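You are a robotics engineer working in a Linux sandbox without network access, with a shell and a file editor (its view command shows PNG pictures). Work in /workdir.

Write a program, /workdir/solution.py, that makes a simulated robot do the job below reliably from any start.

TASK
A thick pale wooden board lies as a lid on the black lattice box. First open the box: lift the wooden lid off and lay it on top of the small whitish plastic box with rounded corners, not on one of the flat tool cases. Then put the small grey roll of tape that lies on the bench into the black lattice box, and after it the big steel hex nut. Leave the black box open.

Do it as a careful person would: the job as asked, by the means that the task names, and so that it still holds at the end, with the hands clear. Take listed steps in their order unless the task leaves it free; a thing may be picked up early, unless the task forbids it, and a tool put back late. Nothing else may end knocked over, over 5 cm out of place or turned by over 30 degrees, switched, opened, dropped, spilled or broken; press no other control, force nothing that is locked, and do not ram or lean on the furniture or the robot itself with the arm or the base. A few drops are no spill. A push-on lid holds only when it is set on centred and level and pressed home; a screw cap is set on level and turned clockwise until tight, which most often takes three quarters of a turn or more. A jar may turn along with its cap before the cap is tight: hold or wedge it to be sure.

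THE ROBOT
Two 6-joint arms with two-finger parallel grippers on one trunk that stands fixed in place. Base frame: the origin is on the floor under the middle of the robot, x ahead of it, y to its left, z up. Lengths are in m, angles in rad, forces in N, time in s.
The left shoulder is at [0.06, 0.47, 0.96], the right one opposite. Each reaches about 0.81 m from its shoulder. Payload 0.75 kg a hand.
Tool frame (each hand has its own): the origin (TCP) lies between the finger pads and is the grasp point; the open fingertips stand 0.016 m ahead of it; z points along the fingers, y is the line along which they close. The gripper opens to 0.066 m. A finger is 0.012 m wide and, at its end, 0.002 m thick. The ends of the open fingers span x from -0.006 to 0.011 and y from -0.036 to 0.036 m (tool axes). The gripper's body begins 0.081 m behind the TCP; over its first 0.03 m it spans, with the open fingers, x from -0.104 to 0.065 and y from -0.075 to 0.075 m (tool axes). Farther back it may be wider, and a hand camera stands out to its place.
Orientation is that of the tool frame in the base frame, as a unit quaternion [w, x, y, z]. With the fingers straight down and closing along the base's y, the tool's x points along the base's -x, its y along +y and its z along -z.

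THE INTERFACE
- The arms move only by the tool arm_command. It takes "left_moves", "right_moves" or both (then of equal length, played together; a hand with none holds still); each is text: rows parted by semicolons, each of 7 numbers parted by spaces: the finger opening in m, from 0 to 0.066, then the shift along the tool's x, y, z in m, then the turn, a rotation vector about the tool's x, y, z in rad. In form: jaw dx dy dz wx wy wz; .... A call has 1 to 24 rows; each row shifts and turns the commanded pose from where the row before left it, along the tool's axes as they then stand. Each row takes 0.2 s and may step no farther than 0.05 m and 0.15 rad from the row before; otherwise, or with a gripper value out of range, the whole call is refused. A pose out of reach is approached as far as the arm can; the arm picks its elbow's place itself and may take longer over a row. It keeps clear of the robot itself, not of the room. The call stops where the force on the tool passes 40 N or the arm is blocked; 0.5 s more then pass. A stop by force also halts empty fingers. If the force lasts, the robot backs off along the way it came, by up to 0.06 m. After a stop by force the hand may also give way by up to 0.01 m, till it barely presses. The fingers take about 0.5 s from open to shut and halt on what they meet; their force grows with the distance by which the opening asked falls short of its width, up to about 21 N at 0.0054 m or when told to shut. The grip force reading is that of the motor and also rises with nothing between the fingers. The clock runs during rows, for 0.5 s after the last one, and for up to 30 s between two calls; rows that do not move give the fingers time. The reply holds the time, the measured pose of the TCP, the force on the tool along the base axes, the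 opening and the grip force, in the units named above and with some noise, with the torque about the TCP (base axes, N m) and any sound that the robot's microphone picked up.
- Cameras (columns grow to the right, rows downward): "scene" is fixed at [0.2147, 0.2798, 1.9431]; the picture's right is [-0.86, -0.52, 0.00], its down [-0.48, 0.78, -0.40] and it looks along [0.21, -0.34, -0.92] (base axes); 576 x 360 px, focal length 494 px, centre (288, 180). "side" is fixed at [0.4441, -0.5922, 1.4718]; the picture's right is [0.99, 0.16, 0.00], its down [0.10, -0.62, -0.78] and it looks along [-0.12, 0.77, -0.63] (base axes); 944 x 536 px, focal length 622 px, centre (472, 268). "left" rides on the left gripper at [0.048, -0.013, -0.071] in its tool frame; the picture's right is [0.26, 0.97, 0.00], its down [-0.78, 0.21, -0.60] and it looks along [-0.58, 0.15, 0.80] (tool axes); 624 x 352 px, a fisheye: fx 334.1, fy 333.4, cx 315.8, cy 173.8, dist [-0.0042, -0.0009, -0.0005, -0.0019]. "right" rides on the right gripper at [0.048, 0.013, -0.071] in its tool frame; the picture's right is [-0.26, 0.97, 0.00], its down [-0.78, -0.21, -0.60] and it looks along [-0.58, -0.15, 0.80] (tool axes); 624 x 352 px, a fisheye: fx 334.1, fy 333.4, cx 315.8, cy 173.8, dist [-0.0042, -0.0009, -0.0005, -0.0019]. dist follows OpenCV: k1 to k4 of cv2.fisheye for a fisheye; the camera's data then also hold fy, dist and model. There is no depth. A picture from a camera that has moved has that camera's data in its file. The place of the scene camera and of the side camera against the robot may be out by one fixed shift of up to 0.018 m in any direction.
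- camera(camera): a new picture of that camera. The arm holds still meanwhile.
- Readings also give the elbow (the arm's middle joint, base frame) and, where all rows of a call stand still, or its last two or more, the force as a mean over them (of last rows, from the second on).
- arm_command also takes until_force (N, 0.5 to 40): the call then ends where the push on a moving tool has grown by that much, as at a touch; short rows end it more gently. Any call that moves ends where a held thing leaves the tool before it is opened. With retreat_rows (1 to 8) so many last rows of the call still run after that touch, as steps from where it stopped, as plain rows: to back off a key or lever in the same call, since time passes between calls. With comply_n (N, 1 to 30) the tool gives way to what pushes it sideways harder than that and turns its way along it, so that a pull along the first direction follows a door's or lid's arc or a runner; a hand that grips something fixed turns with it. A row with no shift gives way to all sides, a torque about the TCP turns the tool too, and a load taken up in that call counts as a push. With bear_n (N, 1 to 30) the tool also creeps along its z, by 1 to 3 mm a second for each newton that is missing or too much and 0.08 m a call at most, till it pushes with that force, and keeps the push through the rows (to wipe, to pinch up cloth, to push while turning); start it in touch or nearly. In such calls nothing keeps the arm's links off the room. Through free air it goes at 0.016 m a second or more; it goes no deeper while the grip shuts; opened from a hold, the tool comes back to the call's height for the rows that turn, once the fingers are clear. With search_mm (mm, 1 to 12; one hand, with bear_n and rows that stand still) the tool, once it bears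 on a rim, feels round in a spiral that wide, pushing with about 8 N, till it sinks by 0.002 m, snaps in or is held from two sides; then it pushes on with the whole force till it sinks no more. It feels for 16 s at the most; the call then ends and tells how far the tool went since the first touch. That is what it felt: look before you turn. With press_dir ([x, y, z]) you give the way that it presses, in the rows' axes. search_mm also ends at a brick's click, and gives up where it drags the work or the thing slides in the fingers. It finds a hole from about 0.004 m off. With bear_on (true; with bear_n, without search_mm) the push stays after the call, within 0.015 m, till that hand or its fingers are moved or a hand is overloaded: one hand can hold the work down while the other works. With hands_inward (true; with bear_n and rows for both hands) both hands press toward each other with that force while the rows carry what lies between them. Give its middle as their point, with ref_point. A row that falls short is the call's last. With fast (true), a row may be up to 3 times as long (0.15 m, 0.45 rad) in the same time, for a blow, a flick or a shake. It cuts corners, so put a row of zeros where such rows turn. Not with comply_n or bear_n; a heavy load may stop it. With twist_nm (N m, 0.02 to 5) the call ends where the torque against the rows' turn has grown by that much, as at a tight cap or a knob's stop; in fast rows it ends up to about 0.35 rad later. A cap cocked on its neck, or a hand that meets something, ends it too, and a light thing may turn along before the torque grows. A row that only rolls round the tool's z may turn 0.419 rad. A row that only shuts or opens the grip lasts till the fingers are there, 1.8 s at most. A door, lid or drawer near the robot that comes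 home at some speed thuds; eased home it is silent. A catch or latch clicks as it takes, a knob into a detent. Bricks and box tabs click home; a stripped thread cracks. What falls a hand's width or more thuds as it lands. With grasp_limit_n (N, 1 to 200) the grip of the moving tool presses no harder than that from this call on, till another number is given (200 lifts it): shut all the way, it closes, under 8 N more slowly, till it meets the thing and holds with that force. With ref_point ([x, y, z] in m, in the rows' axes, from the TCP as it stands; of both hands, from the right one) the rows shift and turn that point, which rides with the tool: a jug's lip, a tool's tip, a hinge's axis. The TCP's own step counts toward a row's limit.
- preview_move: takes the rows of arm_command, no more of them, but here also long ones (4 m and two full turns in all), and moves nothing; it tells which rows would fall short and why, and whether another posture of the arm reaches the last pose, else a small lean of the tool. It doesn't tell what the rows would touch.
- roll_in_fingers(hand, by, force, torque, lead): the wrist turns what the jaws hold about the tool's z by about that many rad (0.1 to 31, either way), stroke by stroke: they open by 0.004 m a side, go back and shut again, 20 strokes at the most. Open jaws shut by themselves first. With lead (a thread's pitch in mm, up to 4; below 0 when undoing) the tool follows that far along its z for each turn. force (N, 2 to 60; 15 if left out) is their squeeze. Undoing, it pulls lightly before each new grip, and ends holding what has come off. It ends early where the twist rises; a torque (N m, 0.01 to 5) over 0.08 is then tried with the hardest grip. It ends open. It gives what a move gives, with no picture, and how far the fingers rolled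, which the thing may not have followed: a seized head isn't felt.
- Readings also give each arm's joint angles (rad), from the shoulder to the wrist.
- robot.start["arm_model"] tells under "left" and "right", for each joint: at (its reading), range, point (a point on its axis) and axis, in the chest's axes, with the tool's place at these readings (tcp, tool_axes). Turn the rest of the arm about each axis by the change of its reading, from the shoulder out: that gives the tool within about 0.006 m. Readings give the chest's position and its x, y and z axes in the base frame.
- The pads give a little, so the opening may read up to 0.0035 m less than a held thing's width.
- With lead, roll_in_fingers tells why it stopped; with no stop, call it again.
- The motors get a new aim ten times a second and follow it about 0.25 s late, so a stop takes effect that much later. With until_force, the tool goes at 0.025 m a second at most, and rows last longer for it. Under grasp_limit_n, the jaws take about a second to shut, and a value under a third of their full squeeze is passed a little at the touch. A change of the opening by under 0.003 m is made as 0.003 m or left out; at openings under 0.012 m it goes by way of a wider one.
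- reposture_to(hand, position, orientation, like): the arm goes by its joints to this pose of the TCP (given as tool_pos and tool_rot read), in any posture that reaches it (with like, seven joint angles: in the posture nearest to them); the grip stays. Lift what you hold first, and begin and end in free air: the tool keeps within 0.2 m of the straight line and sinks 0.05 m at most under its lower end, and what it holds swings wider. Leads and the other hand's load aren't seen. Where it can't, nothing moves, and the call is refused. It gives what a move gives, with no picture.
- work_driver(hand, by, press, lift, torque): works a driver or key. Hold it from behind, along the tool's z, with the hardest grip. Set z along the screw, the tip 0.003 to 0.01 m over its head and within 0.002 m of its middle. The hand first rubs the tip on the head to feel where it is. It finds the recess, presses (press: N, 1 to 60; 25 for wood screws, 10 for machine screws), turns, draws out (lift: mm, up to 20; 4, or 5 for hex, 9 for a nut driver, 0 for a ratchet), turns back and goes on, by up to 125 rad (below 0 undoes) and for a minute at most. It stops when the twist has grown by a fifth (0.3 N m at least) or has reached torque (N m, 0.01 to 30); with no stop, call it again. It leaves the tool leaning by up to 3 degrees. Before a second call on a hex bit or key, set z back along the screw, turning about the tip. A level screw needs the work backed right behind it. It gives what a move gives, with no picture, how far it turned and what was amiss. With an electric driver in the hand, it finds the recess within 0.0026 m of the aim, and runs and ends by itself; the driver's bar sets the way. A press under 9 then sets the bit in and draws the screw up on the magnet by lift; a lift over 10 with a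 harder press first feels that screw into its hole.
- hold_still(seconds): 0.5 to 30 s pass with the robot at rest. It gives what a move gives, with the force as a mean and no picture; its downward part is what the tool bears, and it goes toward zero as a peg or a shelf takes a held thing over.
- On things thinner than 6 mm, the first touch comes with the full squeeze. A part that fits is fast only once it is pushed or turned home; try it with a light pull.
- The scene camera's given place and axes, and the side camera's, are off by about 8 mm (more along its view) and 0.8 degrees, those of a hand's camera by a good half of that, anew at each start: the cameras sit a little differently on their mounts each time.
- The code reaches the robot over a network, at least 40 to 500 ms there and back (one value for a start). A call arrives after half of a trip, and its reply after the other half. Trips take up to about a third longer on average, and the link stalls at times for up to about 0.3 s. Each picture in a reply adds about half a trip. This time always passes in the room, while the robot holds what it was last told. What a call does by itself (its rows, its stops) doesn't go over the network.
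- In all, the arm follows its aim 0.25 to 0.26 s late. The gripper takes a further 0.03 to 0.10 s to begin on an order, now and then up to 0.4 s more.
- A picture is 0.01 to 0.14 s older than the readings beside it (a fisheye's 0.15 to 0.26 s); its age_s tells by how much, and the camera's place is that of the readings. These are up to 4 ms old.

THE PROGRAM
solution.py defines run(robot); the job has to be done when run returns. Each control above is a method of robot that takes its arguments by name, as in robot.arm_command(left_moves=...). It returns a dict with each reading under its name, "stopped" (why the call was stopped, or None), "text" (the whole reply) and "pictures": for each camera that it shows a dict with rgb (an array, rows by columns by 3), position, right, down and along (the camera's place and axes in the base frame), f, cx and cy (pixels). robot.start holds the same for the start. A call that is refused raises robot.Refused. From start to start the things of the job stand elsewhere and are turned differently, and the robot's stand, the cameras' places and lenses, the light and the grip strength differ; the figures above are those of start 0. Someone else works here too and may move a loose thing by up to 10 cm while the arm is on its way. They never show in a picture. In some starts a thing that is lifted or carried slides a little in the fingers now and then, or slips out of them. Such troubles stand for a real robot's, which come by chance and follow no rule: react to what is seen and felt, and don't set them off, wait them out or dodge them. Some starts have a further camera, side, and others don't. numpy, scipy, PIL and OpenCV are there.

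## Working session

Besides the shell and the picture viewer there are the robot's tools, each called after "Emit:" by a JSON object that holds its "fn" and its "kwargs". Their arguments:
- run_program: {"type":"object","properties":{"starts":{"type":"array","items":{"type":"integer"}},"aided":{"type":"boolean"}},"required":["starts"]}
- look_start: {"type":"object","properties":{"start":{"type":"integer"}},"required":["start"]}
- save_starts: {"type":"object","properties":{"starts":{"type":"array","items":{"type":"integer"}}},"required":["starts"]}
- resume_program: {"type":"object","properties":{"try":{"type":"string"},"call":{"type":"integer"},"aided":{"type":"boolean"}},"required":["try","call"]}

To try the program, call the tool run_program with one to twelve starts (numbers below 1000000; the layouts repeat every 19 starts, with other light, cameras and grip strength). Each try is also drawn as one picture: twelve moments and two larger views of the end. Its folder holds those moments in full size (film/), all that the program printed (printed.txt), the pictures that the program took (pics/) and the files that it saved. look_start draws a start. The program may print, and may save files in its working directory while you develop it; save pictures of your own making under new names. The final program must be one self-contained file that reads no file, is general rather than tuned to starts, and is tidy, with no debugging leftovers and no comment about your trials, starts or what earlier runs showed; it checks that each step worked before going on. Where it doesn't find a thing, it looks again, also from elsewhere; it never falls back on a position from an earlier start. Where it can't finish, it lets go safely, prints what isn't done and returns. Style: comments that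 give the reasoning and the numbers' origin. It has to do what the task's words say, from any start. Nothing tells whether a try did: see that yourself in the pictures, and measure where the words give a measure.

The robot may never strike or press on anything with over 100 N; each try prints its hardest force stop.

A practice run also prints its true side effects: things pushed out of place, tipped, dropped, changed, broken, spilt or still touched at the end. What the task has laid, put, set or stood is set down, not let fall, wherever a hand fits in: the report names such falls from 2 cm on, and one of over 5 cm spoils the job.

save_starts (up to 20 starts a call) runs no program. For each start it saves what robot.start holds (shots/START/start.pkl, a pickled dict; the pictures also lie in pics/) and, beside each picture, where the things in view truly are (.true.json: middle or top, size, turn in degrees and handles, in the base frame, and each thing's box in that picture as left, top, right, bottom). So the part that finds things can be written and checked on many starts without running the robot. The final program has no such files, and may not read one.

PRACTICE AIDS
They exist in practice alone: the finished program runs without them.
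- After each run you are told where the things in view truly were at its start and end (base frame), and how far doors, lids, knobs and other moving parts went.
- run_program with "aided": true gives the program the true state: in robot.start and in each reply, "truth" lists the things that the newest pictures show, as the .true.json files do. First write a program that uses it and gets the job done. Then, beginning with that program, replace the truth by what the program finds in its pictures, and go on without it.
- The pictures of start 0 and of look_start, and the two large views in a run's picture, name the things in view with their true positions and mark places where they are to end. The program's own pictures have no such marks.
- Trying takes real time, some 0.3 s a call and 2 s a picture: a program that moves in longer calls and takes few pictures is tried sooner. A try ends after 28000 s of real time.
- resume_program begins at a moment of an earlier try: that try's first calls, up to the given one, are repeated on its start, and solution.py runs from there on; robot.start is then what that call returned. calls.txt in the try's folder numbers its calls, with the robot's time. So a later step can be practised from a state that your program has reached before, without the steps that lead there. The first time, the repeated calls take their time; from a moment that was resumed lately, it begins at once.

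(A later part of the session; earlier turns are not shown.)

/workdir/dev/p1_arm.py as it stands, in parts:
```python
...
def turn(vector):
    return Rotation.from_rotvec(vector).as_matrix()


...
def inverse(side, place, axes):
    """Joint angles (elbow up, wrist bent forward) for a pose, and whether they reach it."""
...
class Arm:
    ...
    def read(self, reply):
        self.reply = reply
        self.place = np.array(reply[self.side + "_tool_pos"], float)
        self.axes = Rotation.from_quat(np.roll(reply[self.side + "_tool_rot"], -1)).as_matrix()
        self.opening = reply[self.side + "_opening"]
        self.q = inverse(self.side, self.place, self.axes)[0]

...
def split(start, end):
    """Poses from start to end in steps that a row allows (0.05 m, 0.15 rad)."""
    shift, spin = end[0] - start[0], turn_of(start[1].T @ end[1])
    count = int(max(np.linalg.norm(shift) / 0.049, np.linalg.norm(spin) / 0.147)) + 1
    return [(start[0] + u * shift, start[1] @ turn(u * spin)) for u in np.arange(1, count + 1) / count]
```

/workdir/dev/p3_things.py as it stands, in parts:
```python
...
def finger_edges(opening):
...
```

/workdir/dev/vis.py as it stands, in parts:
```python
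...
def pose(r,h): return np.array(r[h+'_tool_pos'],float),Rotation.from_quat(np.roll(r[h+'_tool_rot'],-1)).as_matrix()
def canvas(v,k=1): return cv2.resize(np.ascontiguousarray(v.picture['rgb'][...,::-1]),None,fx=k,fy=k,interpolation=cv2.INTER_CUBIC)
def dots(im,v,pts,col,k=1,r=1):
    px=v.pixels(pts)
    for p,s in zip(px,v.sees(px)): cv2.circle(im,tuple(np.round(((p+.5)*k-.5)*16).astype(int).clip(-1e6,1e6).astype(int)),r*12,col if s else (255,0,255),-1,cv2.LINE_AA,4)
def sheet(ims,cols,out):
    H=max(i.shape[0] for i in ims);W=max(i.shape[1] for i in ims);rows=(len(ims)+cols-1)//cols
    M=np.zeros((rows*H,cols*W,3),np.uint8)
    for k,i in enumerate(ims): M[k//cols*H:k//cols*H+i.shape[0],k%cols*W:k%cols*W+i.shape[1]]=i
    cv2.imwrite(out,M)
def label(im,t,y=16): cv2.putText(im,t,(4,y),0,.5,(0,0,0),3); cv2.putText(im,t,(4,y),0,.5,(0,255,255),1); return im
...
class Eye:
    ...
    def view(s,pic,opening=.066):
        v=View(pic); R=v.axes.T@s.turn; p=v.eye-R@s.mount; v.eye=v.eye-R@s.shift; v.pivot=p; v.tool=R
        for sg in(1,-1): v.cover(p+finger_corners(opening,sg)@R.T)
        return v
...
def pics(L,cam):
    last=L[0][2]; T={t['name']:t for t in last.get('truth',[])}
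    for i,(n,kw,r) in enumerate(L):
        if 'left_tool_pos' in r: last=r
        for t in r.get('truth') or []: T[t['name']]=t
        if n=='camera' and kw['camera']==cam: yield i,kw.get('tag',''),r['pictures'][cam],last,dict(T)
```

```bash
cd /workdir; cat dev/vis.py; cat dev/dbg.py; cat dev/e8.py; cat dev/t5.py; cat dev/t7.py
```

```text
import pickle,json,glob,sys
for f in ('p1_arm.py','p2_see.py'): exec(open('/workdir/dev/'+f).read())
np.set_printoptions(precision=4,suppress=True,linewidth=200)
rad=np.radians
def start(s): return pickle.load(open(f'/workdir/shots/{s}/start.pkl','rb'))
def true_start(s):
    th={}
    for f in glob.glob(f'/workdir/shots/{s}/pics/*.true.json'):
        for t in json.load(open(f))['things']: th[t['name']]=t
    return th
def pose(r,h): return np.array(r[h+'_tool_pos'],float),Rotation.from_quat(np.roll(r[h+'_tool_rot'],-1)).as_matrix()
def canvas(v,k=1): return cv2.resize(np.ascontiguousarray(v.picture['rgb'][...,::-1]),None,fx=k,fy=k,interpolation=cv2.INTER_CUBIC)
def dots(im,v,pts,col,k=1,r=1):
    px=v.pixels(pts)
    for p,s in zip(px,v.sees(px)): cv2.circle(im,tuple(np.round(((p+.5)*k-.5)*16).astype(int).clip(-1e6,1e6).astype(int)),r*12,col if s else (255,0,255),-1,cv2.LINE_AA,4)
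def sheet(ims,cols,out):
    H=max(i.shape[0] for i in ims);W=max(i.shape[1] for i in ims);rows=(len(ims)+cols-1)//cols
    M=np.zeros((rows*H,cols*W,3),np.uint8)
    for k,i in enumerate(ims): M[k//cols*H:k//cols*H+i.shape[0],k%cols*W:k%cols*W+i.shape[1]]=i
    cv2.imwrite(out,M)
def label(im,t,y=16): cv2.putText(im,t,(4,y),0,.5,(0,0,0),3); cv2.putText(im,t,(4,y),0,.5,(0,255,255),1); return im
exec(open('/workdir/dev/p3_things.py').read())
class Eye:
    def __init__(s,st,h):
        v=View(st['pictures'][h]); p,R=pose(st,h)
        n,s.sc,_=match_edges(v,lambda e:finger_edges(st[h+'_opening']),lambda n:(p+R@n,R),[.004]*3,dark_inside,(32,8))
        s.shift=n; s.mount=R.T@(v.eye-p); s.turn=v.axes@R
    def view(s,pic,opening=.066):
        v=View(pic); R=v.axes.T@s.turn; p=v.eye-R@s.mount; v.eye=v.eye-R@s.shift; v.pivot=p; v.tool=R
        for sg in(1,-1): v.cover(p+finger_corners(opening,sg)@R.T)
        return v
def tpose(t): return np.array(t['centre'],float),turn([0,0,rad(t['yaw'])])
def pics(L,cam):
    last=L[0][2]; T={t['name']:t for t in last.get('truth',[])}
    for i,(n,kw,r) in enumerate(L):
        if 'left_tool_pos' in r: last=r
        for t in r.get('truth') or []: T[t['name']]=t
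        if n=='camera' and kw['camera']==cam: yield i,kw.get('tag',''),r['pictures'][cam],last,dict(T)

import pickle
np.set_printoptions(precision=4,suppress=True,linewidth=200)
class Rec:
    def __init__(s,robot):
        s.r=robot; s.start=robot.start; s.Refused=robot.Refused; s.log=[('start',{},robot.start)]; s.tag=''
    def __getattr__(s,n):
        def f(**kw):
            r=getattr(s.r,n)(**kw); s.log.append((n,dict(kw,tag=s.tag),r)); return r
        return f
    def save(s): pickle.dump(s.log,open('log.pkl','wb'))
def truth(r): return {t['name']:t for t in r['truth']}
def show(a,tag=''):
    r=a.reply
    print('%6.1f %-10s'%(r['clock'],tag),a.side[0],a.place,'err',np.round((a.place-a.goal[0])*1000,1),'rot',np.round(np.degrees(turn_of(a.axes@a.goal[1].T)),1),'F',r[a.side+'_wrist_force'],'jaw',a.opening,r[a.side+'_grip_force'],r.get('sound') or '')
rad=np.radians
def run(robot):
    robot=Rec(robot)
    try:
        L,R=Arm(robot,'left'),Arm(robot,'right')
        T={}
        def tr(cam='scene',tag=''):
            robot.tag=tag; T.update(truth(robot.camera(camera=cam))); print('   ',tag,[(T[k]['centre'],T[k]['yaw'],T[k]['tilt']) for k in('shelf board','plastic basket','screw assortment box') if k in T])
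        parkL=(np.array([.24,.56,1.14]),tool_axes(.46,0)); parkR=(np.array([.2,-.52,1.14]),tool_axes(-.35,0))
        L.move(parkL); show(L); R.move(parkR); show(R); tr(tag='park'); robot.camera(camera='side')
        k=np.array(T['plastic basket']['centre']); c=np.array(T['shelf board']['centre']); w=np.array(T['screw assortment box']['centre'])
        u=unit(rad(T['plastic basket']['yaw'])); u=u if u@unit(.6)<0 else -u
        d=c-SHOULDER['left']; az=np.arctan2(d[1],d[0])
        A=tool_axes(az,rad(5)); L.move((c+.15*UP-.1*unit(az),A)); show(L); tr('left','over')
        A=tool_axes(az,rad(25)); top=c+.02*UP-TIP*A[:,2]
        L.jaw=0; L.move((top+.05*UP,A),(top+.012*UP,A),step=.025); show(L); L.settle(); show(L)
        L.move((top-.008*UP,A),step=.005,free=False); show(L,'press')
        s=.075-(c-k)@u
        L.move((top-.008*UP+s*u,A),step=.008,free=False); show(L,'drag'); tr()
        L.move((top+.06*UP+s*u,A),step=.015,free=False); L.jaw=OPEN; L.move((top+.2*UP+s*u,A),parkL); tr(tag='dragged')
        c=np.array(T['shelf board']['centre']); by=rad(T['shelf board']['yaw'])
        az=rad(35 if abs(u[1])>.7 else 22); f=unit(az)
        ex=min(.08/abs(np.cos(az-by)),.07/abs(np.sin(az-by)))
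        A=tool_axes(az,rad(82),rad(-90)); p=c-f*(ex-(.032 if abs(u[1])>.7 else .026)+TIP)
        print(inverse('right',p,A),inverse('right',p-.06*f,A))
        R.move((np.array([.24,-.25,1.14]),tool_axes(.8,0)),(p-.06*f+.15*UP,A)); show(R); tr('right','high')
        R.move((p-.06*f,A),step=.025); show(R); R.settle(); show(R,'pre'); tr('right','pre'); tr(); robot.camera(camera='side')
        R.move((p,A),step=.01); show(R); R.settle(); show(R,'in'); tr('right','in')
        R.grip(0); show(R,'shut'); tr('right','shut'); tr()
        R.move((p+.04*UP,A),step=.008); show(R,'lift'); R.settle(); show(R); tr('right','lift');tr(); robot.camera(camera='side')
        c2=np.array(T['shelf board']['centre']); rel=R.axes.T@(c2-R.place); print('rel',rel)
        az2=rad(-3); A2=tool_axes(az2,rad(84),rad(-90)); g=w.copy(); g[2]=.92; g+=np.array([-.012,.012,0]); p2=g-A2@rel
        print(inverse('right',p2,A2))
        R.move((p2+.04*UP,A2),step=.02,swing=.07); show(R,'carry'); R.settle(); show(R); tr('right','carry'); tr(); robot.camera(camera='side')
        R.move((p2-.002*UP,A2),step=.006,free=False); show(R,'down'); tr(); tr('right','down'); robot.camera(camera='side')
        R.grip(.055); R.grip(OPEN); show(R,'open'); tr(); robot.camera(camera='side')
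        R.move((p2-.002*UP-.06*unit(az2),A2),step=.008,free=False); show(R,'back'); tr('right','back')
        R.move((p2+.2*UP-.06*unit(az2),A2),(np.array([.24,-.25,1.14]),tool_axes(.8,0)),parkR); show(R); tr(tag='end'); robot.camera(camera='side')
        print(R.lag,L.lag)
    finally: robot.save()
exec(open('/workdir/dev/vis.py').read())
ims=[]
for f in sys.argv[1:]:
  L=pickle.load(open(f,'rb'))
  for h in('left','right'):
    e=Eye(L[0][2],h); print(f,h,e.shift*1000,e.sc)
    for i,tag,pic,last,T in pics(L,h):
        if tag not in('over','pre','in'): continue
        v=e.view(pic,last[h+'_opening']); c,A=tpose(T['shelf board'])
        def place(n):
            E=turn(n[3:]); return v.pivot+E.T@(c+n[:3]-v.pivot),E.T@A
        if tag=='over': ed=lambda eye:loops([BOARD[:4][::-1]],.005); con=paler_inside
        else: ed=lambda eye:loops([silhouette(BOARD,eye)],.003); con=yellower_inside
        n,sc,sh=match_edges(v,ed,place,[.008]*3+[.05]*3,con,(60,20,6))
        print('  ',tag,'true-read mm',np.round(-n[:3]*1000,1),'E deg',np.round(np.degrees(n[3:]),1),'%.2f %.2f'%(sc,sh))
        im=canvas(v)
        for m,col in((n*0,(0,0,255)),(n,(0,255,0))):
            p,R=place(m); dots(im,v,p+ed((v.eye-p)@R)[0]@R.T,col)
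        im[v.clear==0]//=2
        ims.append(label(im,tag))
sheet(ims,3,'m1.png')
exec(open('/workdir/dev/vis.py').read())
import time
N={'shelf board':board,'screw assortment box':white,'tape roll':tape,'hex nut':nut}
n=sys.argv[2]; k=N[n]
for s in range(59):
    T=true_start(s%19); v=View(start(s)['pictures'][sys.argv[1]]); t0=time.time()
    c=np.array(T[n]['centre']); C=candidates(v,k,c[2],(.2,-.38),(.72,.36),6); R=[]
    tc=np.array(T['tape roll']['centre']); off=np.array(candidates(v,tape,tc[2],tc[:2]-.05,tc[:2]+.05,1)[0][:2])-tc[:2]
    for x,y,yaw,s0 in C:
        t=fit(v,Thing(k,[x,y,c[2]],yaw),.005,.012,.08 if k is not nut else .3,.01); u=at_height(v,t,c[2])
        col=np.concatenate([face_colours(v,t,q) for q in ((.3,.55,.8) if k in(board,white) else (.75,))]); out=face_colours(v,t,1.35)
        if len(col)<3 or len(out)<3: continue
        m=np.median(col,0); o=np.median(out,0)
        R.append((np.linalg.norm(u.place-c)<.045,t.score,'%.2f/%.2f/%.2f in %3.0f %3.0f %3.0f sd %2.0f %2.0f out %3.0f %3.0f %3.0f'%(s0,t.score,t.share,*m,np.abs(col-m)[:,0].mean(),np.abs(col-m)[:,2].mean(),*o),u))
    R.sort(key=lambda r:-r[1]); g=[r for r in R if r[0]][:1]; b=[r for r in R if not r[0]][:1]
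    print('%2d'%s,*[r[2]+' e %3.0f %3.0f %3.0f'%(*(r[3].place[:2]-c[:2]-off)*1000,np.degrees((r[3].yaw-rad(T[n]['yaw'])+k.period/2-(k is nut)*np.pi/6)%(k.period or 1e-9)-k.period/2)) for r in g],'|',*[r[2]+' %.2f %.2f'%tuple(r[3].place[:2]) for r in b])
```

View /workdir/start0/pics/000_side.png

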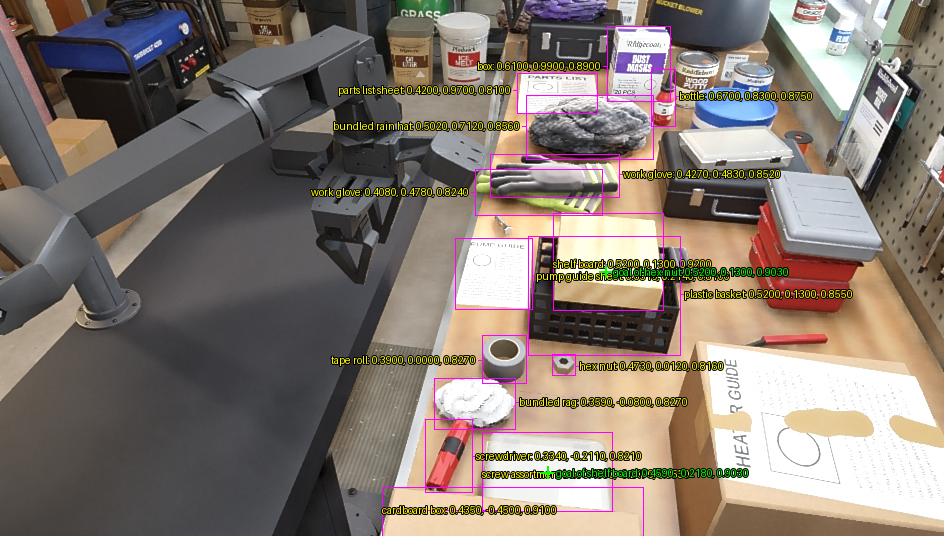

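View /workdir/runs/012_start0/film.png

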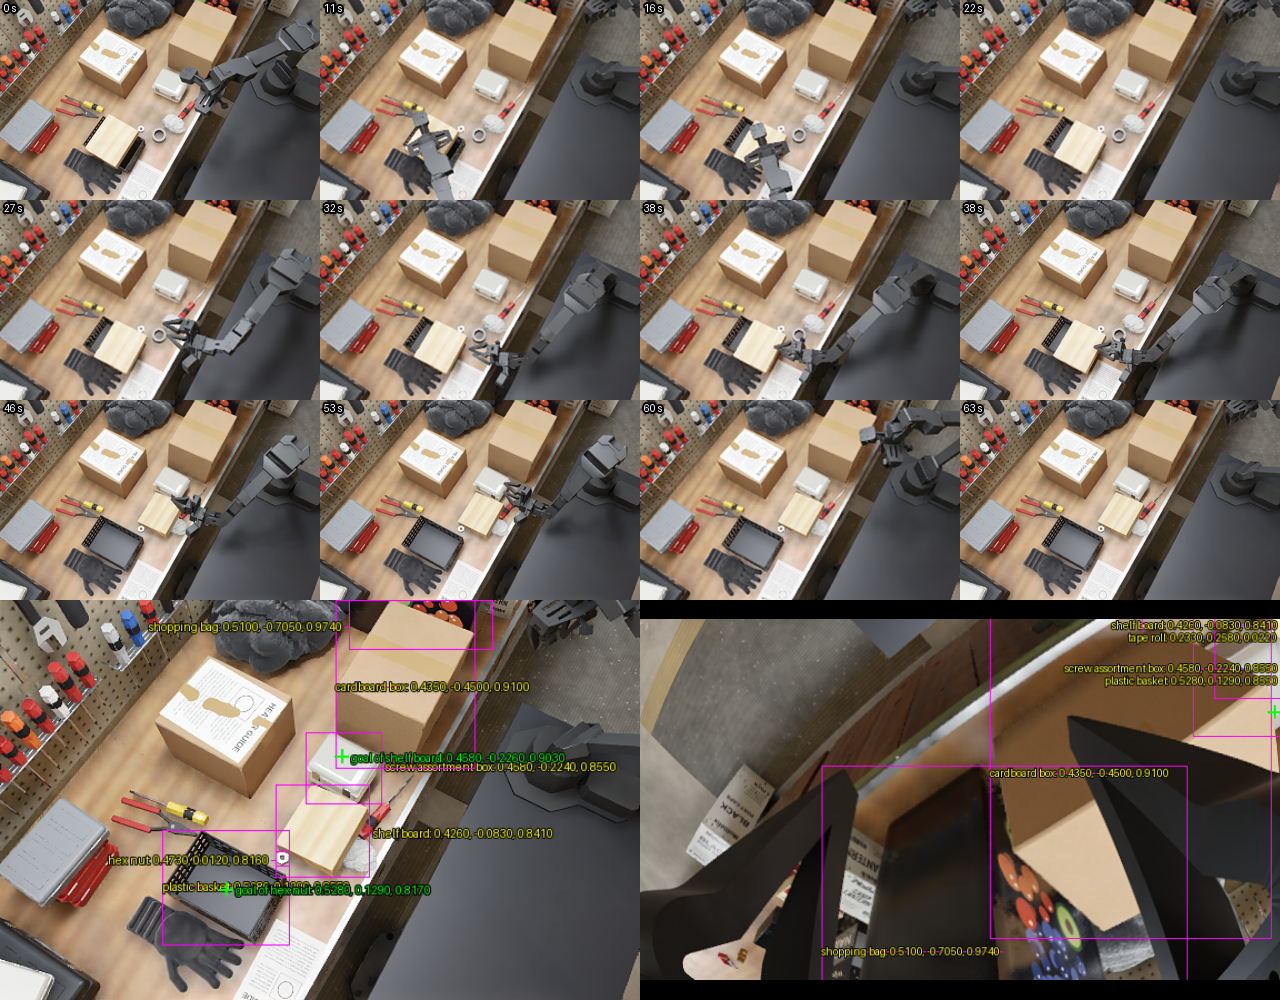

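```bash
cd /workdir; cat runs/012_start0/printed.txt | cut -c1-260; ls runs; ls runs/012_start0 runs/012_start0/pics; cat shots/0/pics/*scene*.true.json | head -c 3000
```

```text
   2.0            l [0.2384 0.56   1.14  ] err [-1.6  0.   0. ] rot [ 0.4  0.1 -0. ] F [9.1, 6.4, 9.2] jaw 0.066 0.0 
   4.9            r [ 0.2003 -0.5191  1.1367] err [ 0.3  0.9 -3.3] rot [1.1 0.2 0.2] F [-6.6, 3.7, -12.5] jaw 0.066 0.0 
    park [([0.52, 0.13, 0.92], 90.0, 0), ([0.52, 0.13, 0.855], 0.0, 0), ([0.459, -0.217, 0.855], -176.0, 0)]
   7.8            l [0.44   0.1913 1.0627] err [ 0.4  1.9 -7.3] rot [1.7 0.7 0.4] F [-17.9, 14.0, -11.2] jaw 0.066 0.0 
    over [([0.52, 0.13, 0.92], 90.0, 0), ([0.52, 0.13, 0.855], 0.0, 0), ([0.459, -0.217, 0.855], -176.0, 0)]
   9.9            l [0.5161 0.1338 0.9641] err [ 1.5 -0.2 -2.4] rot [ 1.2 -0.4 -0.5] F [2.7, -2.9, 7.7] jaw 0.0 15.3 
  12.1            l [0.5151 0.1356 0.96  ] err [ 0.5  1.6 -6.5] rot [0.3 0.6 0.3] F [18.1, -11.7, 3.2] jaw 0.0 14.8 
  13.6 press      l [0.5163 0.1346 0.9595] err [ 1.7  0.6 13. ] rot [-0.8 -1.2  0.1] F [10.3, -7.6, 17.9] jaw 0.0 15.0 
  16.2 drag       l [0.4467 0.1365 0.9597] err [ 7.1  2.5 13.2] rot [-0.7 -1.9  0.2] F [17.4, -10.7, 7.7] jaw 0.0 14.3 
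     [([0.478, 0.133, 0.92], 93.0, 0), ([0.519, 0.13, 0.855], 0.0, 0), ([0.459, -0.217, 0.855], -176.0, 0)]
    dragged [([0.477, 0.133, 0.92], 93.0, 0), ([0.519, 0.13, 0.855], 0.0, 0), ([0.459, -0.217, 0.855], -176.0, 0)]
(array([ 1.2385,  0.9119,  1.1779, -1.8345,  0.8846,  0.5613]), True) (array([ 1.3297,  0.7972,  1.4138, -1.855 ,  0.991 ,  0.6803]), True)
  28.8            r [0.3529 0.0938 1.0713] err [-9.1  7.3  1.3] rot [ 0.7 -0.1  0.8] F [-6.3, -21.2, -0.7] jaw 0.066 0.1 
    high [([0.477, 0.133, 0.92], 93.0, 0), ([0.519, 0.13, 0.855], 0.0, 0), ([0.459, -0.217, 0.855], -176.0, 0)]
  30.8            r [0.3661 0.0837 0.9199] err [ 4.1 -2.8 -0.1] rot [-0.5 -0.1 -0.8] F [0.2, 0.9, 5.1] jaw 0.066 0.2 
  32.3 pre        r [0.3615 0.0872 0.9193] err [-0.5  0.7 -0.7] rot [-0.   0.1 -0.1] F [-2.8, -18.9, 4.9] jaw 0.066 0.1 
    pre [([0.477, 0.133, 0.92], 93.0, 0), ([0.519, 0.13, 0.855], 0.0, 0), ([0.459, -0.217, 0.855], -176.0, 0)]
     [([0.477, 0.133, 0.92], 93.0, 0), ([0.519, 0.13, 0.855], 0.0, 0), ([0.459, -0.217, 0.855], -176.0, 0)]
  34.5            r [0.4135 0.1112 0.9199] err [-4.1  2.2 -0.1] rot [-0.   0.1  0.1] F [-10.2, -23.6, 5.4] jaw 0.066 0.0 
  36.7 in         r [0.4171 0.109  0.918 ] err [-0.5 -0.  -2. ] rot [ 0.2  0.3 -0. ] F [2.8, 15.3, -2.9] jaw 0.0659 0.0 
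    in [([0.481, 0.133, 0.92], 94.0, 0), ([0.524, 0.131, 0.855], 0.0, 0), ([0.459, -0.217, 0.855], -176.0, 0)]
  38.1 shut       r [0.4187 0.1081 0.9232] err [ 1.1 -0.9  3.2] rot [-0.2 -0.5 -0.1] F [-0.1, 13.6, -0.3] jaw 0.0422 20.9 
    shut [([0.482, 0.133, 0.92], 94.0, 0), ([0.528, 0.131, 0.855], 1.0, 0), ([0.459, -0.217, 0.855], -176.0, 0)]
     [([0.482, 0.133, 0.92], 94.0, 0), ([0.528, 0.131, 0.855], 1.0, 0), ([0.459, -0.217, 0.855], -176.0, 0)]
  40.0 lift       r [0.4218 0.1054 0.9302] err [  4.2  -3.6 -29.8] rot [-3.   1.1 -0. ] F [-2.7, -2.3, -14.3] jaw 0.0415 19.4 
right arm stopped: stopped in row 1 (right hand): the force on the tool passed its limit at 40 N (the readings are from after the stop); the commanded pose is now the measured one
  41.8            r [0.4186 0.1089 0.9378] err [0. 0. 0.] rot [0. 0. 0.] F [-3.5, -7.9, -0.9] jaw 0.0405 17.2 
    lift [([0.483, 0.133, 0.928], 93.0, 7), ([0.53, 0.13, 0.855], 2.0, 0), ([0.459, -0.217, 0.855], -176.0, 0)]
     [([0.483, 0.133, 0.928], 93.0, 7), ([0.53, 0.13, 0.855], 2.0, 0), ([0.459, -0.217, 0.855], -176.0, 0)]
rel [ 0.0013 -0.0013  0.0694]
(array([ 1.1674,  0.3914,  2.2823, -1.8404,  1.3207,  1.1185]), True)
right arm stopped: stopped in row 12 (right hand): the held thing left the tool; the commanded pose is now the measured one
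  45.6 carry      r [ 0.3927 -0.1187  0.9717] err [0. 0. 0.] rot [0. 0. 0.] F [-1.8, -2.7, 0.0] jaw 0.0 16.7 
  45.6            r [ 0.3927 -0.1187  0.9717] err [0. 0. 0.] rot [0. 0. 0.] F [-1.8, -2.7, 0.0] jaw 0.0 16.7 
    carry [([0.428, -0.083, 0.845], 91.0, 13), ([0.528, 0.129, 0.855], 2.0, 0), ([0.458, -0.224, 0.855], 179.0, 0)]
     [([0.428, -0.083, 0.845], 91.0, 12), ([0.528, 0.129, 0.855], 2.0, 0), ([0.458, -0.224, 0.855], 179.0, 0)]
  49.6 down       r [ 0.3807 -0.2035  0.9277] err [ 2.7 -3.4  3.7] rot [ 1.  -0.5 -0. ] F [1.4, 3.9, 5.9] jaw 0.0 17.2 
     [([0.426, -0.083, 0.841], 91.0, 10), ([0.528, 0.129, 0.855], 2.0, 0), ([0.458, -0.224, 0.855], 179.0, 0)]
    down [([0.426, -0.083, 0.841], 91.0, 10), ([0.528, 0.129, 0.855], 2.0, 0), ([0.458, -0.224, 0.855], 179.0, 0)]
  52.8 open       r [ 0.3805 -0.2046  0.9264] err [ 2.5 -4.5  2.4] rot [ 0.9 -0.7 -0.2] F [0.0, 2.0, 4.7] jaw 0.066 0.0 
     [([0.426, -0.083, 0.841], 91.0, 10), ([0.528, 0.129, 0.855], 2.0, 0), ([0.458, -0.224, 0.855], 179.0, 0)]
  55.1 back       r [ 0.3184 -0.1947  0.9346] err [ 0.3  2.2 10.6] rot [ 2.3 -1.4  0.9] F [4.9, 12.9, -10.5] jaw 0.066 0.1 
    back [([0.426, -0.083, 0.841], 91.0, 10), ([0.528, 0.129, 0.855], 2.0, 0), ([0.458, -0.224, 0.855], 179.0, 0)]
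  62.8            r [ 0.1952 -0.5245  1.1337] err [-4.8 -4.5 -6.3] rot [ 1.1  0.7 -1. ] F [-4.6, 3.1, -8.9] jaw 0.066 0.1 
    end [([0.426, -0.083, 0.841], 91.0, 10), ([0.528, 0.129, 0.855], 2.0, 0), ([0.458, -0.224, 0.855], 179.0, 0)]
{1: array([ 0.0082,  0.0092,  0.0151, -0.0236,  0.0085,  0.0208]), -1: array([ 0.0442, -0.05  , -0.0181, -0.0202,  0.0099,  0.0475])} {1: array([ 0.0159,  0.0183,  0.0101, -0.0024,  0.0083,  0.0083]), -1: array([ 0.0022, -0.04  , -0.0066, -0.0219, -0.0074,  0.
002_start0
003_start16
004_start16
005_start16
006_start16
007_start16
008_start10
009_start16
010_start16
011_start16
012_start0
012_start6
runs/012_start0:
calls.txt
film
film.png
log.pkl
pics
printed.txt
solution.py

runs/012_start0/pics:
000_left.json
000_left.png
000_right.json
000_right.png
000_scene.json
000_scene.png
000_side.json
000_side.png
003_scene.json
003_scene.png
004_side.json
004_side.png
006_left.json
006_left.png
015_scene.json
015_scene.png
019_scene.json
019_scene.png
023_right.json
023_right.png
028_right.json
028_right.png
029_scene.json
029_scene.png
030_side.json
030_side.png
035_right.json
035_right.png
038_right.json
038_right.png
039_scene.json
039_scene.png
043_right.json
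043_right.png
044_scene.json
044_scene.png
045_side.json
045_side.png
047_right.json
047_right.png
048_scene.json
048_scene.png
049_side.json
049_side.png
051_scene.json
051_scene.png
052_right.json
052_right.png
053_side.json
053_side.png
056_scene.json
056_scene.png
057_side.json
057_side.png
059_right.json
059_right.png
063_scene.json
063_scene.png
064_side.json
064_side.png
{"time_s": 0.0, "things": [{"name": "shelf board", "centre": [0.52, 0.13, 0.92], "size": [0.16, 0.14, 0.04], "yaw": 90.0, "tilt": 0, "foot_top_z": [0.9, 0.94], "box": [153, 205, 251, 304]}, {"name": "screw assortment box", "centre": [0.459, -0.217, 0.855], "size": [0.13, 0.103, 0.09], "yaw": -176.0, "tilt": 0, "foot_top_z": [0.81, 0.9], "box": [273, 122, 338, 185]}, {"name": "tape roll", "centre": [0.39, 0.0, 0.827], "size": [0.06, 0.035, 0.06], "yaw": 0.0, "tilt": 90, "foot_top_z": [0.81, 0.845], "box": [273, 230, 299, 258]}, {"name": "plastic basket", "centre": [0.52, 0.13, 0.855], "size": [0.2, 0.14, 0.09], "yaw": 0.0, "tilt": 0, "foot_top_z": [0.81, 0.9], "box": [149, 208, 263, 314]}, {"name": "hex nut", "centre": [0.473, 0.012, 0.816], "size": [0.026, 0.03, 0.013], "yaw": -152.0, "tilt": 0, "foot_top_z": [0.81, 0.823], "box": [248, 226, 260, 239]}, {"name": "screwdriver", "centre": [0.334, -0.211, 0.821], "size": [0.022, 0.026, 0.195], "yaw": 80.0, "tilt": 90, "foot_top_z": [0.81, 0.832], "box": [320, 175, 356, 216]}, {"name": "bundled rag", "centre": [0.359, -0.08, 0.827], "size": [0.097, 0.071, 0.034], "yaw": 0.0, "tilt": 0, "foot_top_z": [0.81, 0.844], "box": [293, 206, 334, 240]}, {"name": "bundled rain hat", "centre": [0.502, 0.712, 0.856], "size": [0.268, 0.193, 0.092], "yaw": 20.0, "tilt": 0, "foot_top_z": [0.81, 0.902]}, {"name": "work glove", "centre": [0.427, 0.483, 0.852], "size":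 [0.138, 0.245, 0.028], "yaw": 100.0, "tilt": 0, "foot_top_z": [0.838, 0.866]}, {"name": "work glove", "centre": [0.408, 0.478, 0.824], "size": [0.138, 0.245, 0.028], "yaw": 70.0, "tilt": 0, "foot_top_z": [0.81, 0.838]}, {"name": "parts list sheet", "centre": [0.42, 0.97, 0.81], "corners": [[0.513, 1.105, 0.81], [0.313, 1.095, 0.81], [0.327, 0.835, 0.81], [0.527, 0.845, 0.81]], "top_z": 0.811, "own_corners": [[0.327, 0.835, 0.81], [0.527, 0.845, 0.81], [0.513, 1.105, 0.81], [0.313, 1.095, 0.81]], "lies_open": 1.0}, {"name": "cardboard box", "centre": [0.435, -0.45, 0.91], "size": [0.2, 0.26, 0.2], "yaw": 2.0, "tilt": 0, "foot_top_z": [0.81, 1.01], "box": [302, 0, 427, 142]}, {"name": "bottle", "centre": [0.67, 0.83, 0.875], "size": [0.044, 0.042, 0.13], "yaw": 0.0, "tilt": 0, "foot_top_z": [0.81, 0.94]}, {"name": "box", "centre": [0.61, 0.99, 0.89], "size": [0.12, 0.08, 0.16], "yaw": 5.0, "tilt": 0, "foot_top_z": [0.81, 0.97]}, {"name": "pump guide sheet", "centre": [0.351, 0.214, 0.81], "corners": [[0.405, 0.307, 0.81], [0.285, 0.3, 0.811], [0.296, 0.12, 0.81], [0.416, 0.127, 0.81]], "top_z": 0.811, "own_corners": [[0.296, 0.12, 0.81], [0.416, 0.127, 0.81], [0.405, 0.307, 0.81], [0.285, 0.3, 0.811]], "lies_open": 1.0, "box": [210, 287, 294, 360]}]}
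```

```bash
cd /workdir/dev; cat > t10.py <<'EOF'
exec(open('/workdir/dev/vis.py').read())
rows=[]
for f in sys.argv[1:]:
    L=pickle.load(open(f,'rb')); aim={h:pose(L[0][2],h) for h in('left','right')}; prev={h:inverse(h,*aim[h])[0] for h in aim}
    for n,kw,r in L[1:]:
        if n!='arm_command': continue
        for h in aim:
            if h+'_moves' not in kw: continue
            p,R=aim[h]; qs=[inverse(h,p,R)[0]]
            for row in kw[h+'_moves'].split(';'):
                v=np.array(row.split(),float); p=p+R@v[1:4]; R=R@turn(v[4:]); qs.append(inverse(h,p,R)[0])
            aim[h]=(p,R); q=inverse(h,*pose(r,h))[0]
            if r['stopped']: aim[h]=pose(r,h)
            else: print(f[-22:-8],h[0],'%3d'%(len(qs)-1),'lag',np.round((qs[-1]-q)*1000).astype(int),'moved',np.round((q-prev[h])*1000).astype(int),'last',np.round((qs[-1]-qs[-2])*1000).astype(int),'%.3f'%r[h+'_opening'])
            prev[h]=q
EOF
python t10.py ../runs/012_start0/log.pkl ../runs/012_start6/log.pkl ../runs/011_start16/log.pkl | cut -c5-150
```

```text
012_start0 l   7 lag [  1 -11   8  -2   7  -2] moved [-310 -533  294    6  201 -768] last [ -73  -63   13   14   45 -138] 0.066
012_start0 r  12 lag [ 13  15 -23 -18  10  10] moved [-1401  -815   608    17   206 -1045] last [-229   46  -22    0    9 -199] 0.066
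012_start0 l  11 lag [  5   1 -11 -20  -6  12] moved [-1100   851  -701    10  -207    -9] last [ -37  127 -166   -1   31   63] 0.066
012_start0 l   7 lag [  8 -10  20 -27 -15  11] moved [  -1  105  223    3 -698    8] last [  0  11  46   0 -57   0] 0.000
012_start0 l   1 lag [  6 -21  13 -22  -7   9] moved [  7  -1  19 -25 -16   2] last [  5 -13  12 -21  -8   0] 0.000
012_start0 l   1 lag [  4 -30  -2 -19  -8  10] moved [  1   0 -16   3  10 -15] last [  0  -9 -31   6   9 -14] 0.000
012_start0 l   1 lag [  2 -40  10 -20  -5  14] moved [ 0  0 12  1 -3  9] last [-3 -9 24  0  0 13] 0.000
012_start0 l   5 lag [  3  12  11 -21  -4  10] moved [ -1 -16  39   1 -61   3] last [  0   3   8   0 -12   0] 0.000
012_start0 l  10 lag [ -7 -22  19 -32  -2   9] moved [ -99 -185  290   76 -109 -139] last [-12 -17  26   8  -8 -16] 0.000
012_start0 l   5 lag [  6 -43  -9 -32  -3  17] moved [ -13  -35 -137  -13  209   11] last [  0  -8 -35  -2  43   3] 0.000
012_start0 l  17 lag [16 18 -7 -2  8  8] moved [1199 -741  271  -80  858  137] last [178  42 -17  16  28  93] 0.066
012_start0 r  24 lag [  0  10  10 -11 -12   7] moved [ 1746  1110  -564 -1326  -705   276] last [  1  19   4 -56 -50  -4] 0.066
012_start0 r   5 lag [ -5   7  -9  -2 -10   2] moved [ -40   98  -19 -306 -281   -4] last [-14  20 -23 -62 -60   0] 0.066
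012_start0 r   7 lag [  1   6  16 -11   6  19] moved [ -24  233  122 -232   60  401] last [  0  43   0 -27  11  50] 0.066
012_start0 r   1 lag [ 6  5 12 -4 -3  8] moved [  3   1   7 -17 -12  26] last [  8   0   4  -9 -20  15] 0.066
012_start0 r   1 lag [ 4  4 -4  0  5  6] moved [  5   1  -9  13   7 -15] last [  3   0 -25  17  15 -17] 0.066
012_start0 r   7 lag [-7  5 -1 -8 -7 11] moved [ -85  113 -234   23 -104 -120] last [-12  19 -38   7 -15 -21] 0.066
012_start0 r   1 lag [-11   4  14  -2  -2   3] moved [ -4   1   1 -10  -8  11] last [-8  0 16 -4 -3  2] 0.066
012_start0 r   1 lag [-13 -20  15  -7   5   8] moved [-2  0  1  5  4 -1] last [ -4 -23   2   0  11   4] 0.066
012_start0 r   1 lag [-11 -22  13  -3   6   2] moved [-1 -1  2 -2 -1  2] last [ 0 -3  0  2  0 -4] 0.066
012_start0 r   3 lag [ -9 -15  13   1   1  15] moved [ -2  -6   0  -4   5 -13] last [0 0 0 0 0 0] 0.042
012_start0 r   6 lag [ -1 -60  -8 -11   8  13] moved [  -8  -30    2   68  -32 -101] last [  0 -11  -2  11  -3 -17] 0.042
012_start0 r   1 lag [  8 -89   7 -20   8  21] moved [  6   0 -21  14   7  -7] last [ 15 -28  -7   5   7   1] 0.041
012_start0 r  16 lag [ 0 16  6  5  7  2] moved [-38   9 249 -11 117 229] last [-2  4 14  1  7 14] 0.000
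012_start0 r   3 lag [ 0 11  5  5  2 -2] moved [0 5 1 0 6 5] last [0 0 0 0 0 0] 0.055
012_start0 r   3 lag [ 0 10  4  5  1 -4] moved [0 0 1 0 0 1] last [0 0 0 0 0 0] 0.066
012_start0 r   8 lag [  9 -25   8  15  -1  -5] moved [208 -44  54 164  91  18] last [25 -2  5 23 11  2] 0.066
012_start0 r  24 lag [ 6 -5 -4 -6 14 19] moved [-601 -743 -669 1689  406 -976] last [-57 -65  56   0   8  48] 0.066
012_start0 r   9 lag [ 44   9 -18 -24  10  47] moved [-1162  -255   208    18    97  -218] last [-168   64  -13    0   -4  -63] 0.066
012_start6 l  12 lag [-13   9 -14  18  -2  -9] moved [1338 -463  434  -11   26  873] last [145  24 -18  -1 -21 106] 0.066
012_start6 r  12 lag [ 59  18 -18 -24   6  50] moved [-1463  -984   844    16   133 -1108] last [-252   43  -21   -6   11 -223] 0.066
012_start6 l  12 lag [ -4  16 -20   1   4   3] moved [-1116   905  -834    28  -161   -30] last [ -32  135 -190   -1   48   59] 0.066
012_start6 l   7 lag [-2  5 11  2 -9 -2] moved [  -1  112  247  -24 -691   19] last [  0   8  50   0 -58   0] 0.000
012_start6 l   1 lag [ -2 -25   4   5  -2  -4] moved [ -1  -3   7   5 -14  -6] last [  0 -33   0   7  -7  -7] 0.000
012_start6 l   1 lag [ -1 -34  -4   4  -3  -1] moved [  0   1 -23   3  15  -3] last [  0  -8 -32   3  13   0] 0.000
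012_start6 l   1 lag [ -1 -41  14   4 -11   2] moved [ 0 -1 13  0  1 -1] last [ 0 -9 31  0 -6  2] 0.000
012_start6 l   5 lag [ -2  17  30   4 -17  -1] moved [  0  -7  32   1 -62   3] last [  0   3   9   0 -12   0] 0.000
012_start6 l  10 lag [-12  21   2  -5  -3  -7] moved [ -97  216 -379   59  165 -115] last [-10  28 -51   4  24 -10] 0.000
012_start6 l   5 lag [ -3 -39  -3   5   0  -1] moved [  -9   30 -247  -16  233   12] last [  0 -58 -18   0  30   1] 0.000
012_start6 l  19 lag [-12 -18   3  19   5 -12] moved [ 1207 -1283  1193   -58   509   121] last [179  -2   4  13  26 111] 0.066
012_start6 r  24 lag [ 3 14  4 -1 -5  2] moved [ 1751   831  -152 -1409  -650   731] last [ 17  10  18 -56 -37  10] 0.066
012_start6 r   7 lag [ -3  14 -12  -1  -9  -4] moved [-254   92   41 -801 -752   99] last [ -49   18  -36 -105 -139   38] 0.066
012_start6 r   7 lag [-2 12 10 -4  8  9] moved [ -53  305  111 -347  292  409] last [  0  53   0 -30  43  42] 0.066
012_start6 r   1 lag [-2  9 -4 -1  5  6] moved [  0   3 -10  -7   3   7] last [  0   0 -24  -3   0   5] 0.066
012_start6 r   7 lag [-7 13 -7  8 -1 -4] moved [ -48  119 -251   13 -144  -72] last [ -7  19 -40   5 -20 -12] 0.066
012_start6 r   1 lag [-11  10  -2  -8  16   6] moved [ -1   3  -8  18   1 -10] last [-5  0 -3  2 17  0] 0.066
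012_start6 r   1 lag [ -9 -20   9  -6  11   5] moved [ -6   1   6 -11  12  11] last [ -4 -29  17  -9   8  10] 0.066
012_start6 r   1 lag [  0 -21   5  -6  -5   0] moved [ 5 -1  3 -4  0  5] last [ 14  -3   0  -5 -16   0] 0.066
012_start6 r   3 lag [ -1 -20   6 -13   5   8] moved [  1  -1   0   6 -10  -8] last [0 0 0 0 0 0] 0.000
012_start6 r   6 lag [ -4 -36  -2  -2  -2   1] moved [ -8 -71  -8  58 -68 -91] last [  0 -14  -2  13 -12 -16] 0.000
012_start6 r   1 lag [  2 -33  -1  -9  13   6] moved [  2 -17  -1  13   1   4] last [  8 -14   0   6  16   9] 0.000
012_start6 r   1 lag [ 3 11 -1 -1  7  1] moved [  2   4   0 -13   6   5] last [ 3 49  0 -5  0  0] 0.000
012_start6 r  12 lag [  4 -23  10   0   7   4] moved [ 266 -219  253  795  688 -350] last [ 18 -10   6  48  57  -9] 0.000
012_start6 r   1 lag [ 2 18  4  3 -1  8] moved [ 1  4  6  7 -7  1] last [  0  44   0   9 -15   5] 0.000
012_start6 r   1 lag [ 2 13 -3  1  0  6] moved [ 0 11 -4  4 -1  2] last [  0   7 -11   3   0   0] 0.000
012_start6 r   1 lag [  3 -22  -2  -1   7   6] moved [-1 -6 -1  2  3  0] last [  0 -41   0   0  10   0] 0.000
012_start6 r   8 lag [ 2 10  8 -5  1  7] moved [  1  99  19 -30  17 115] last [ 0 12  1 -4  2 14] 0.000
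012_start6 r   3 lag [ 1  8  6 -2  0 -1] moved [ 1  2  2 -3  1  9] last [0 0 0 0 0 0] 0.054
012_start6 r   3 lag [ 1  8  6 -1  0 -2] moved [0 0 0 0 0 1] last [0 0 0 0 0 0] 0.066
012_start6 r   8 lag [  7 -25   9   6   0   4] moved [143 -28  47  99 102  12] last [19 -2  4 14 13  2] 0.066
012_start6 r  24 lag [ 14   4  -4 -11   9  20] moved [ -874 -1032  -121  1605   452  -580] last [-93 -52  36   0  16  11] 0.066
012_start6 r   6 lag [ 37  13 -18 -22   0  38] moved [-908  -99   75   10   52 -279] last [-168   44  -18    0  -12  -63] 0.066
11_start16 l  19 lag [ -1 -20  21  -1 -20  -8] moved [ -919  -427  1223  1494  -141 -1289] last [-39 -33  87  85 -17 -79] 0.066
11_start16 l   5 lag [ -1  21  15  -6 -20 -17] moved [   0  354   72   46  -26 -452] last [  0  88  -3   8  -5 -86] 0.066
11_start16 l   7 lag [  2  14   3  -1 -13  -5] moved [207   2 -12 184 -91  11] last [ 29   1  -6  26 -12   5] 0.066
11_start16 l   5 lag [ -1  11   6  -1  -7 -14] moved [ 4  3 -3  0 -6  9] last [0 0 0 0 0 0] 0.040
11_start16 l   3 lag [ -2 -36   8   8  -1 -13] moved [  0 -23   0 -22 -17  68] last [  0 -23   0  -4  -3  23] 0.040
11_start16 l   3 lag [ -2 -36   5   9  -1 -14] moved [  0 -68  -1 -15  -9  73] last [  0 -22  -2  -5  -3  24] 0.040
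11_start16 l   5 lag [ -2 -36  -1  11  -3 -12] moved [  0 -95  -8 -25 -11 110] last [  0 -19  -4  -5  -3  23] 0.040
11_start16 l   5 lag [ -1 -36  -4  14  -5 -11] moved [ -1 -86 -24 -28  -8 113] last [  0 -17  -6  -5  -2  23] 0.040
```

```bash
cd /workdir/dev; cat > t11.py <<'EOF'
exec(open('/workdir/dev/vis.py').read())
ims=[]
for f in sys.argv[1:]:
  L=pickle.load(open(f,'rb'))
  for h in('left','right'):
    e=Eye(L[0][2],h); print(f,h,np.round(e.shift*1000,1),'%.2f'%e.sc)
    for i,tag,pic,last,T in pics(L,h):
        if last[h+'_opening']<.06: continue
        st=dict(last); st['pictures']={h:pic}; e=Eye(st,h); print('    ',tag,np.round(e.shift*1000,1),'%.2f'%e.sc)
        v=e.view(pic); im=canvas(v); dots(im,v,v.pivot+finger_edges(.066)[0]@v.tool.T,(0,255,0)); ims.append(label(im,h+' '+tag))
sheet(ims[:12],3,'m1.png')
EOF
python t11.py ../runs/012_start0/log.pkl ../runs/012_start6/log.pkl ../runs/011_start16/log.pkl
```

```text
../runs/012_start0/log.pkl left [-2.5 -0.   7.6] 0.72
     over [-3.   0.6  7.5] 0.73
../runs/012_start0/log.pkl right [-1.8 -1.  -2.1] 0.76
     high [-3.8 -3.4 -0.1] 0.58
     pre [-0.8 -0.4 -5.9] 0.60
     in [-3.3 -2.8 -1. ] 0.48
     back [-3.4 -3.  -2.5] 0.76
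../runs/012_start6/log.pkl left [-1.8  1.3  6. ] 0.71
     over [-2.5  1.5  6.8] 0.79
../runs/012_start6/log.pkl right [ 0.3 -0.8 -1.3] 0.65
     high [-1.3 -2.6  0.2] 0.57
     pre [-1.  -2.8 -0.3] 0.61
     in [ 1.1  0.2 -6.4] 0.56
     back [-0.6 -2.1 -3.2] 0.60Traceback (most recent call last):
  File "/workdir/dev/t11.py", line 6, in <module>
    e=Eye(L[0][2],h); print(f,h,np.round(e.shift*1000,1),'%.2f'%e.sc)
  File "<string>", line 25, in __init__
KeyError: 'left'
```

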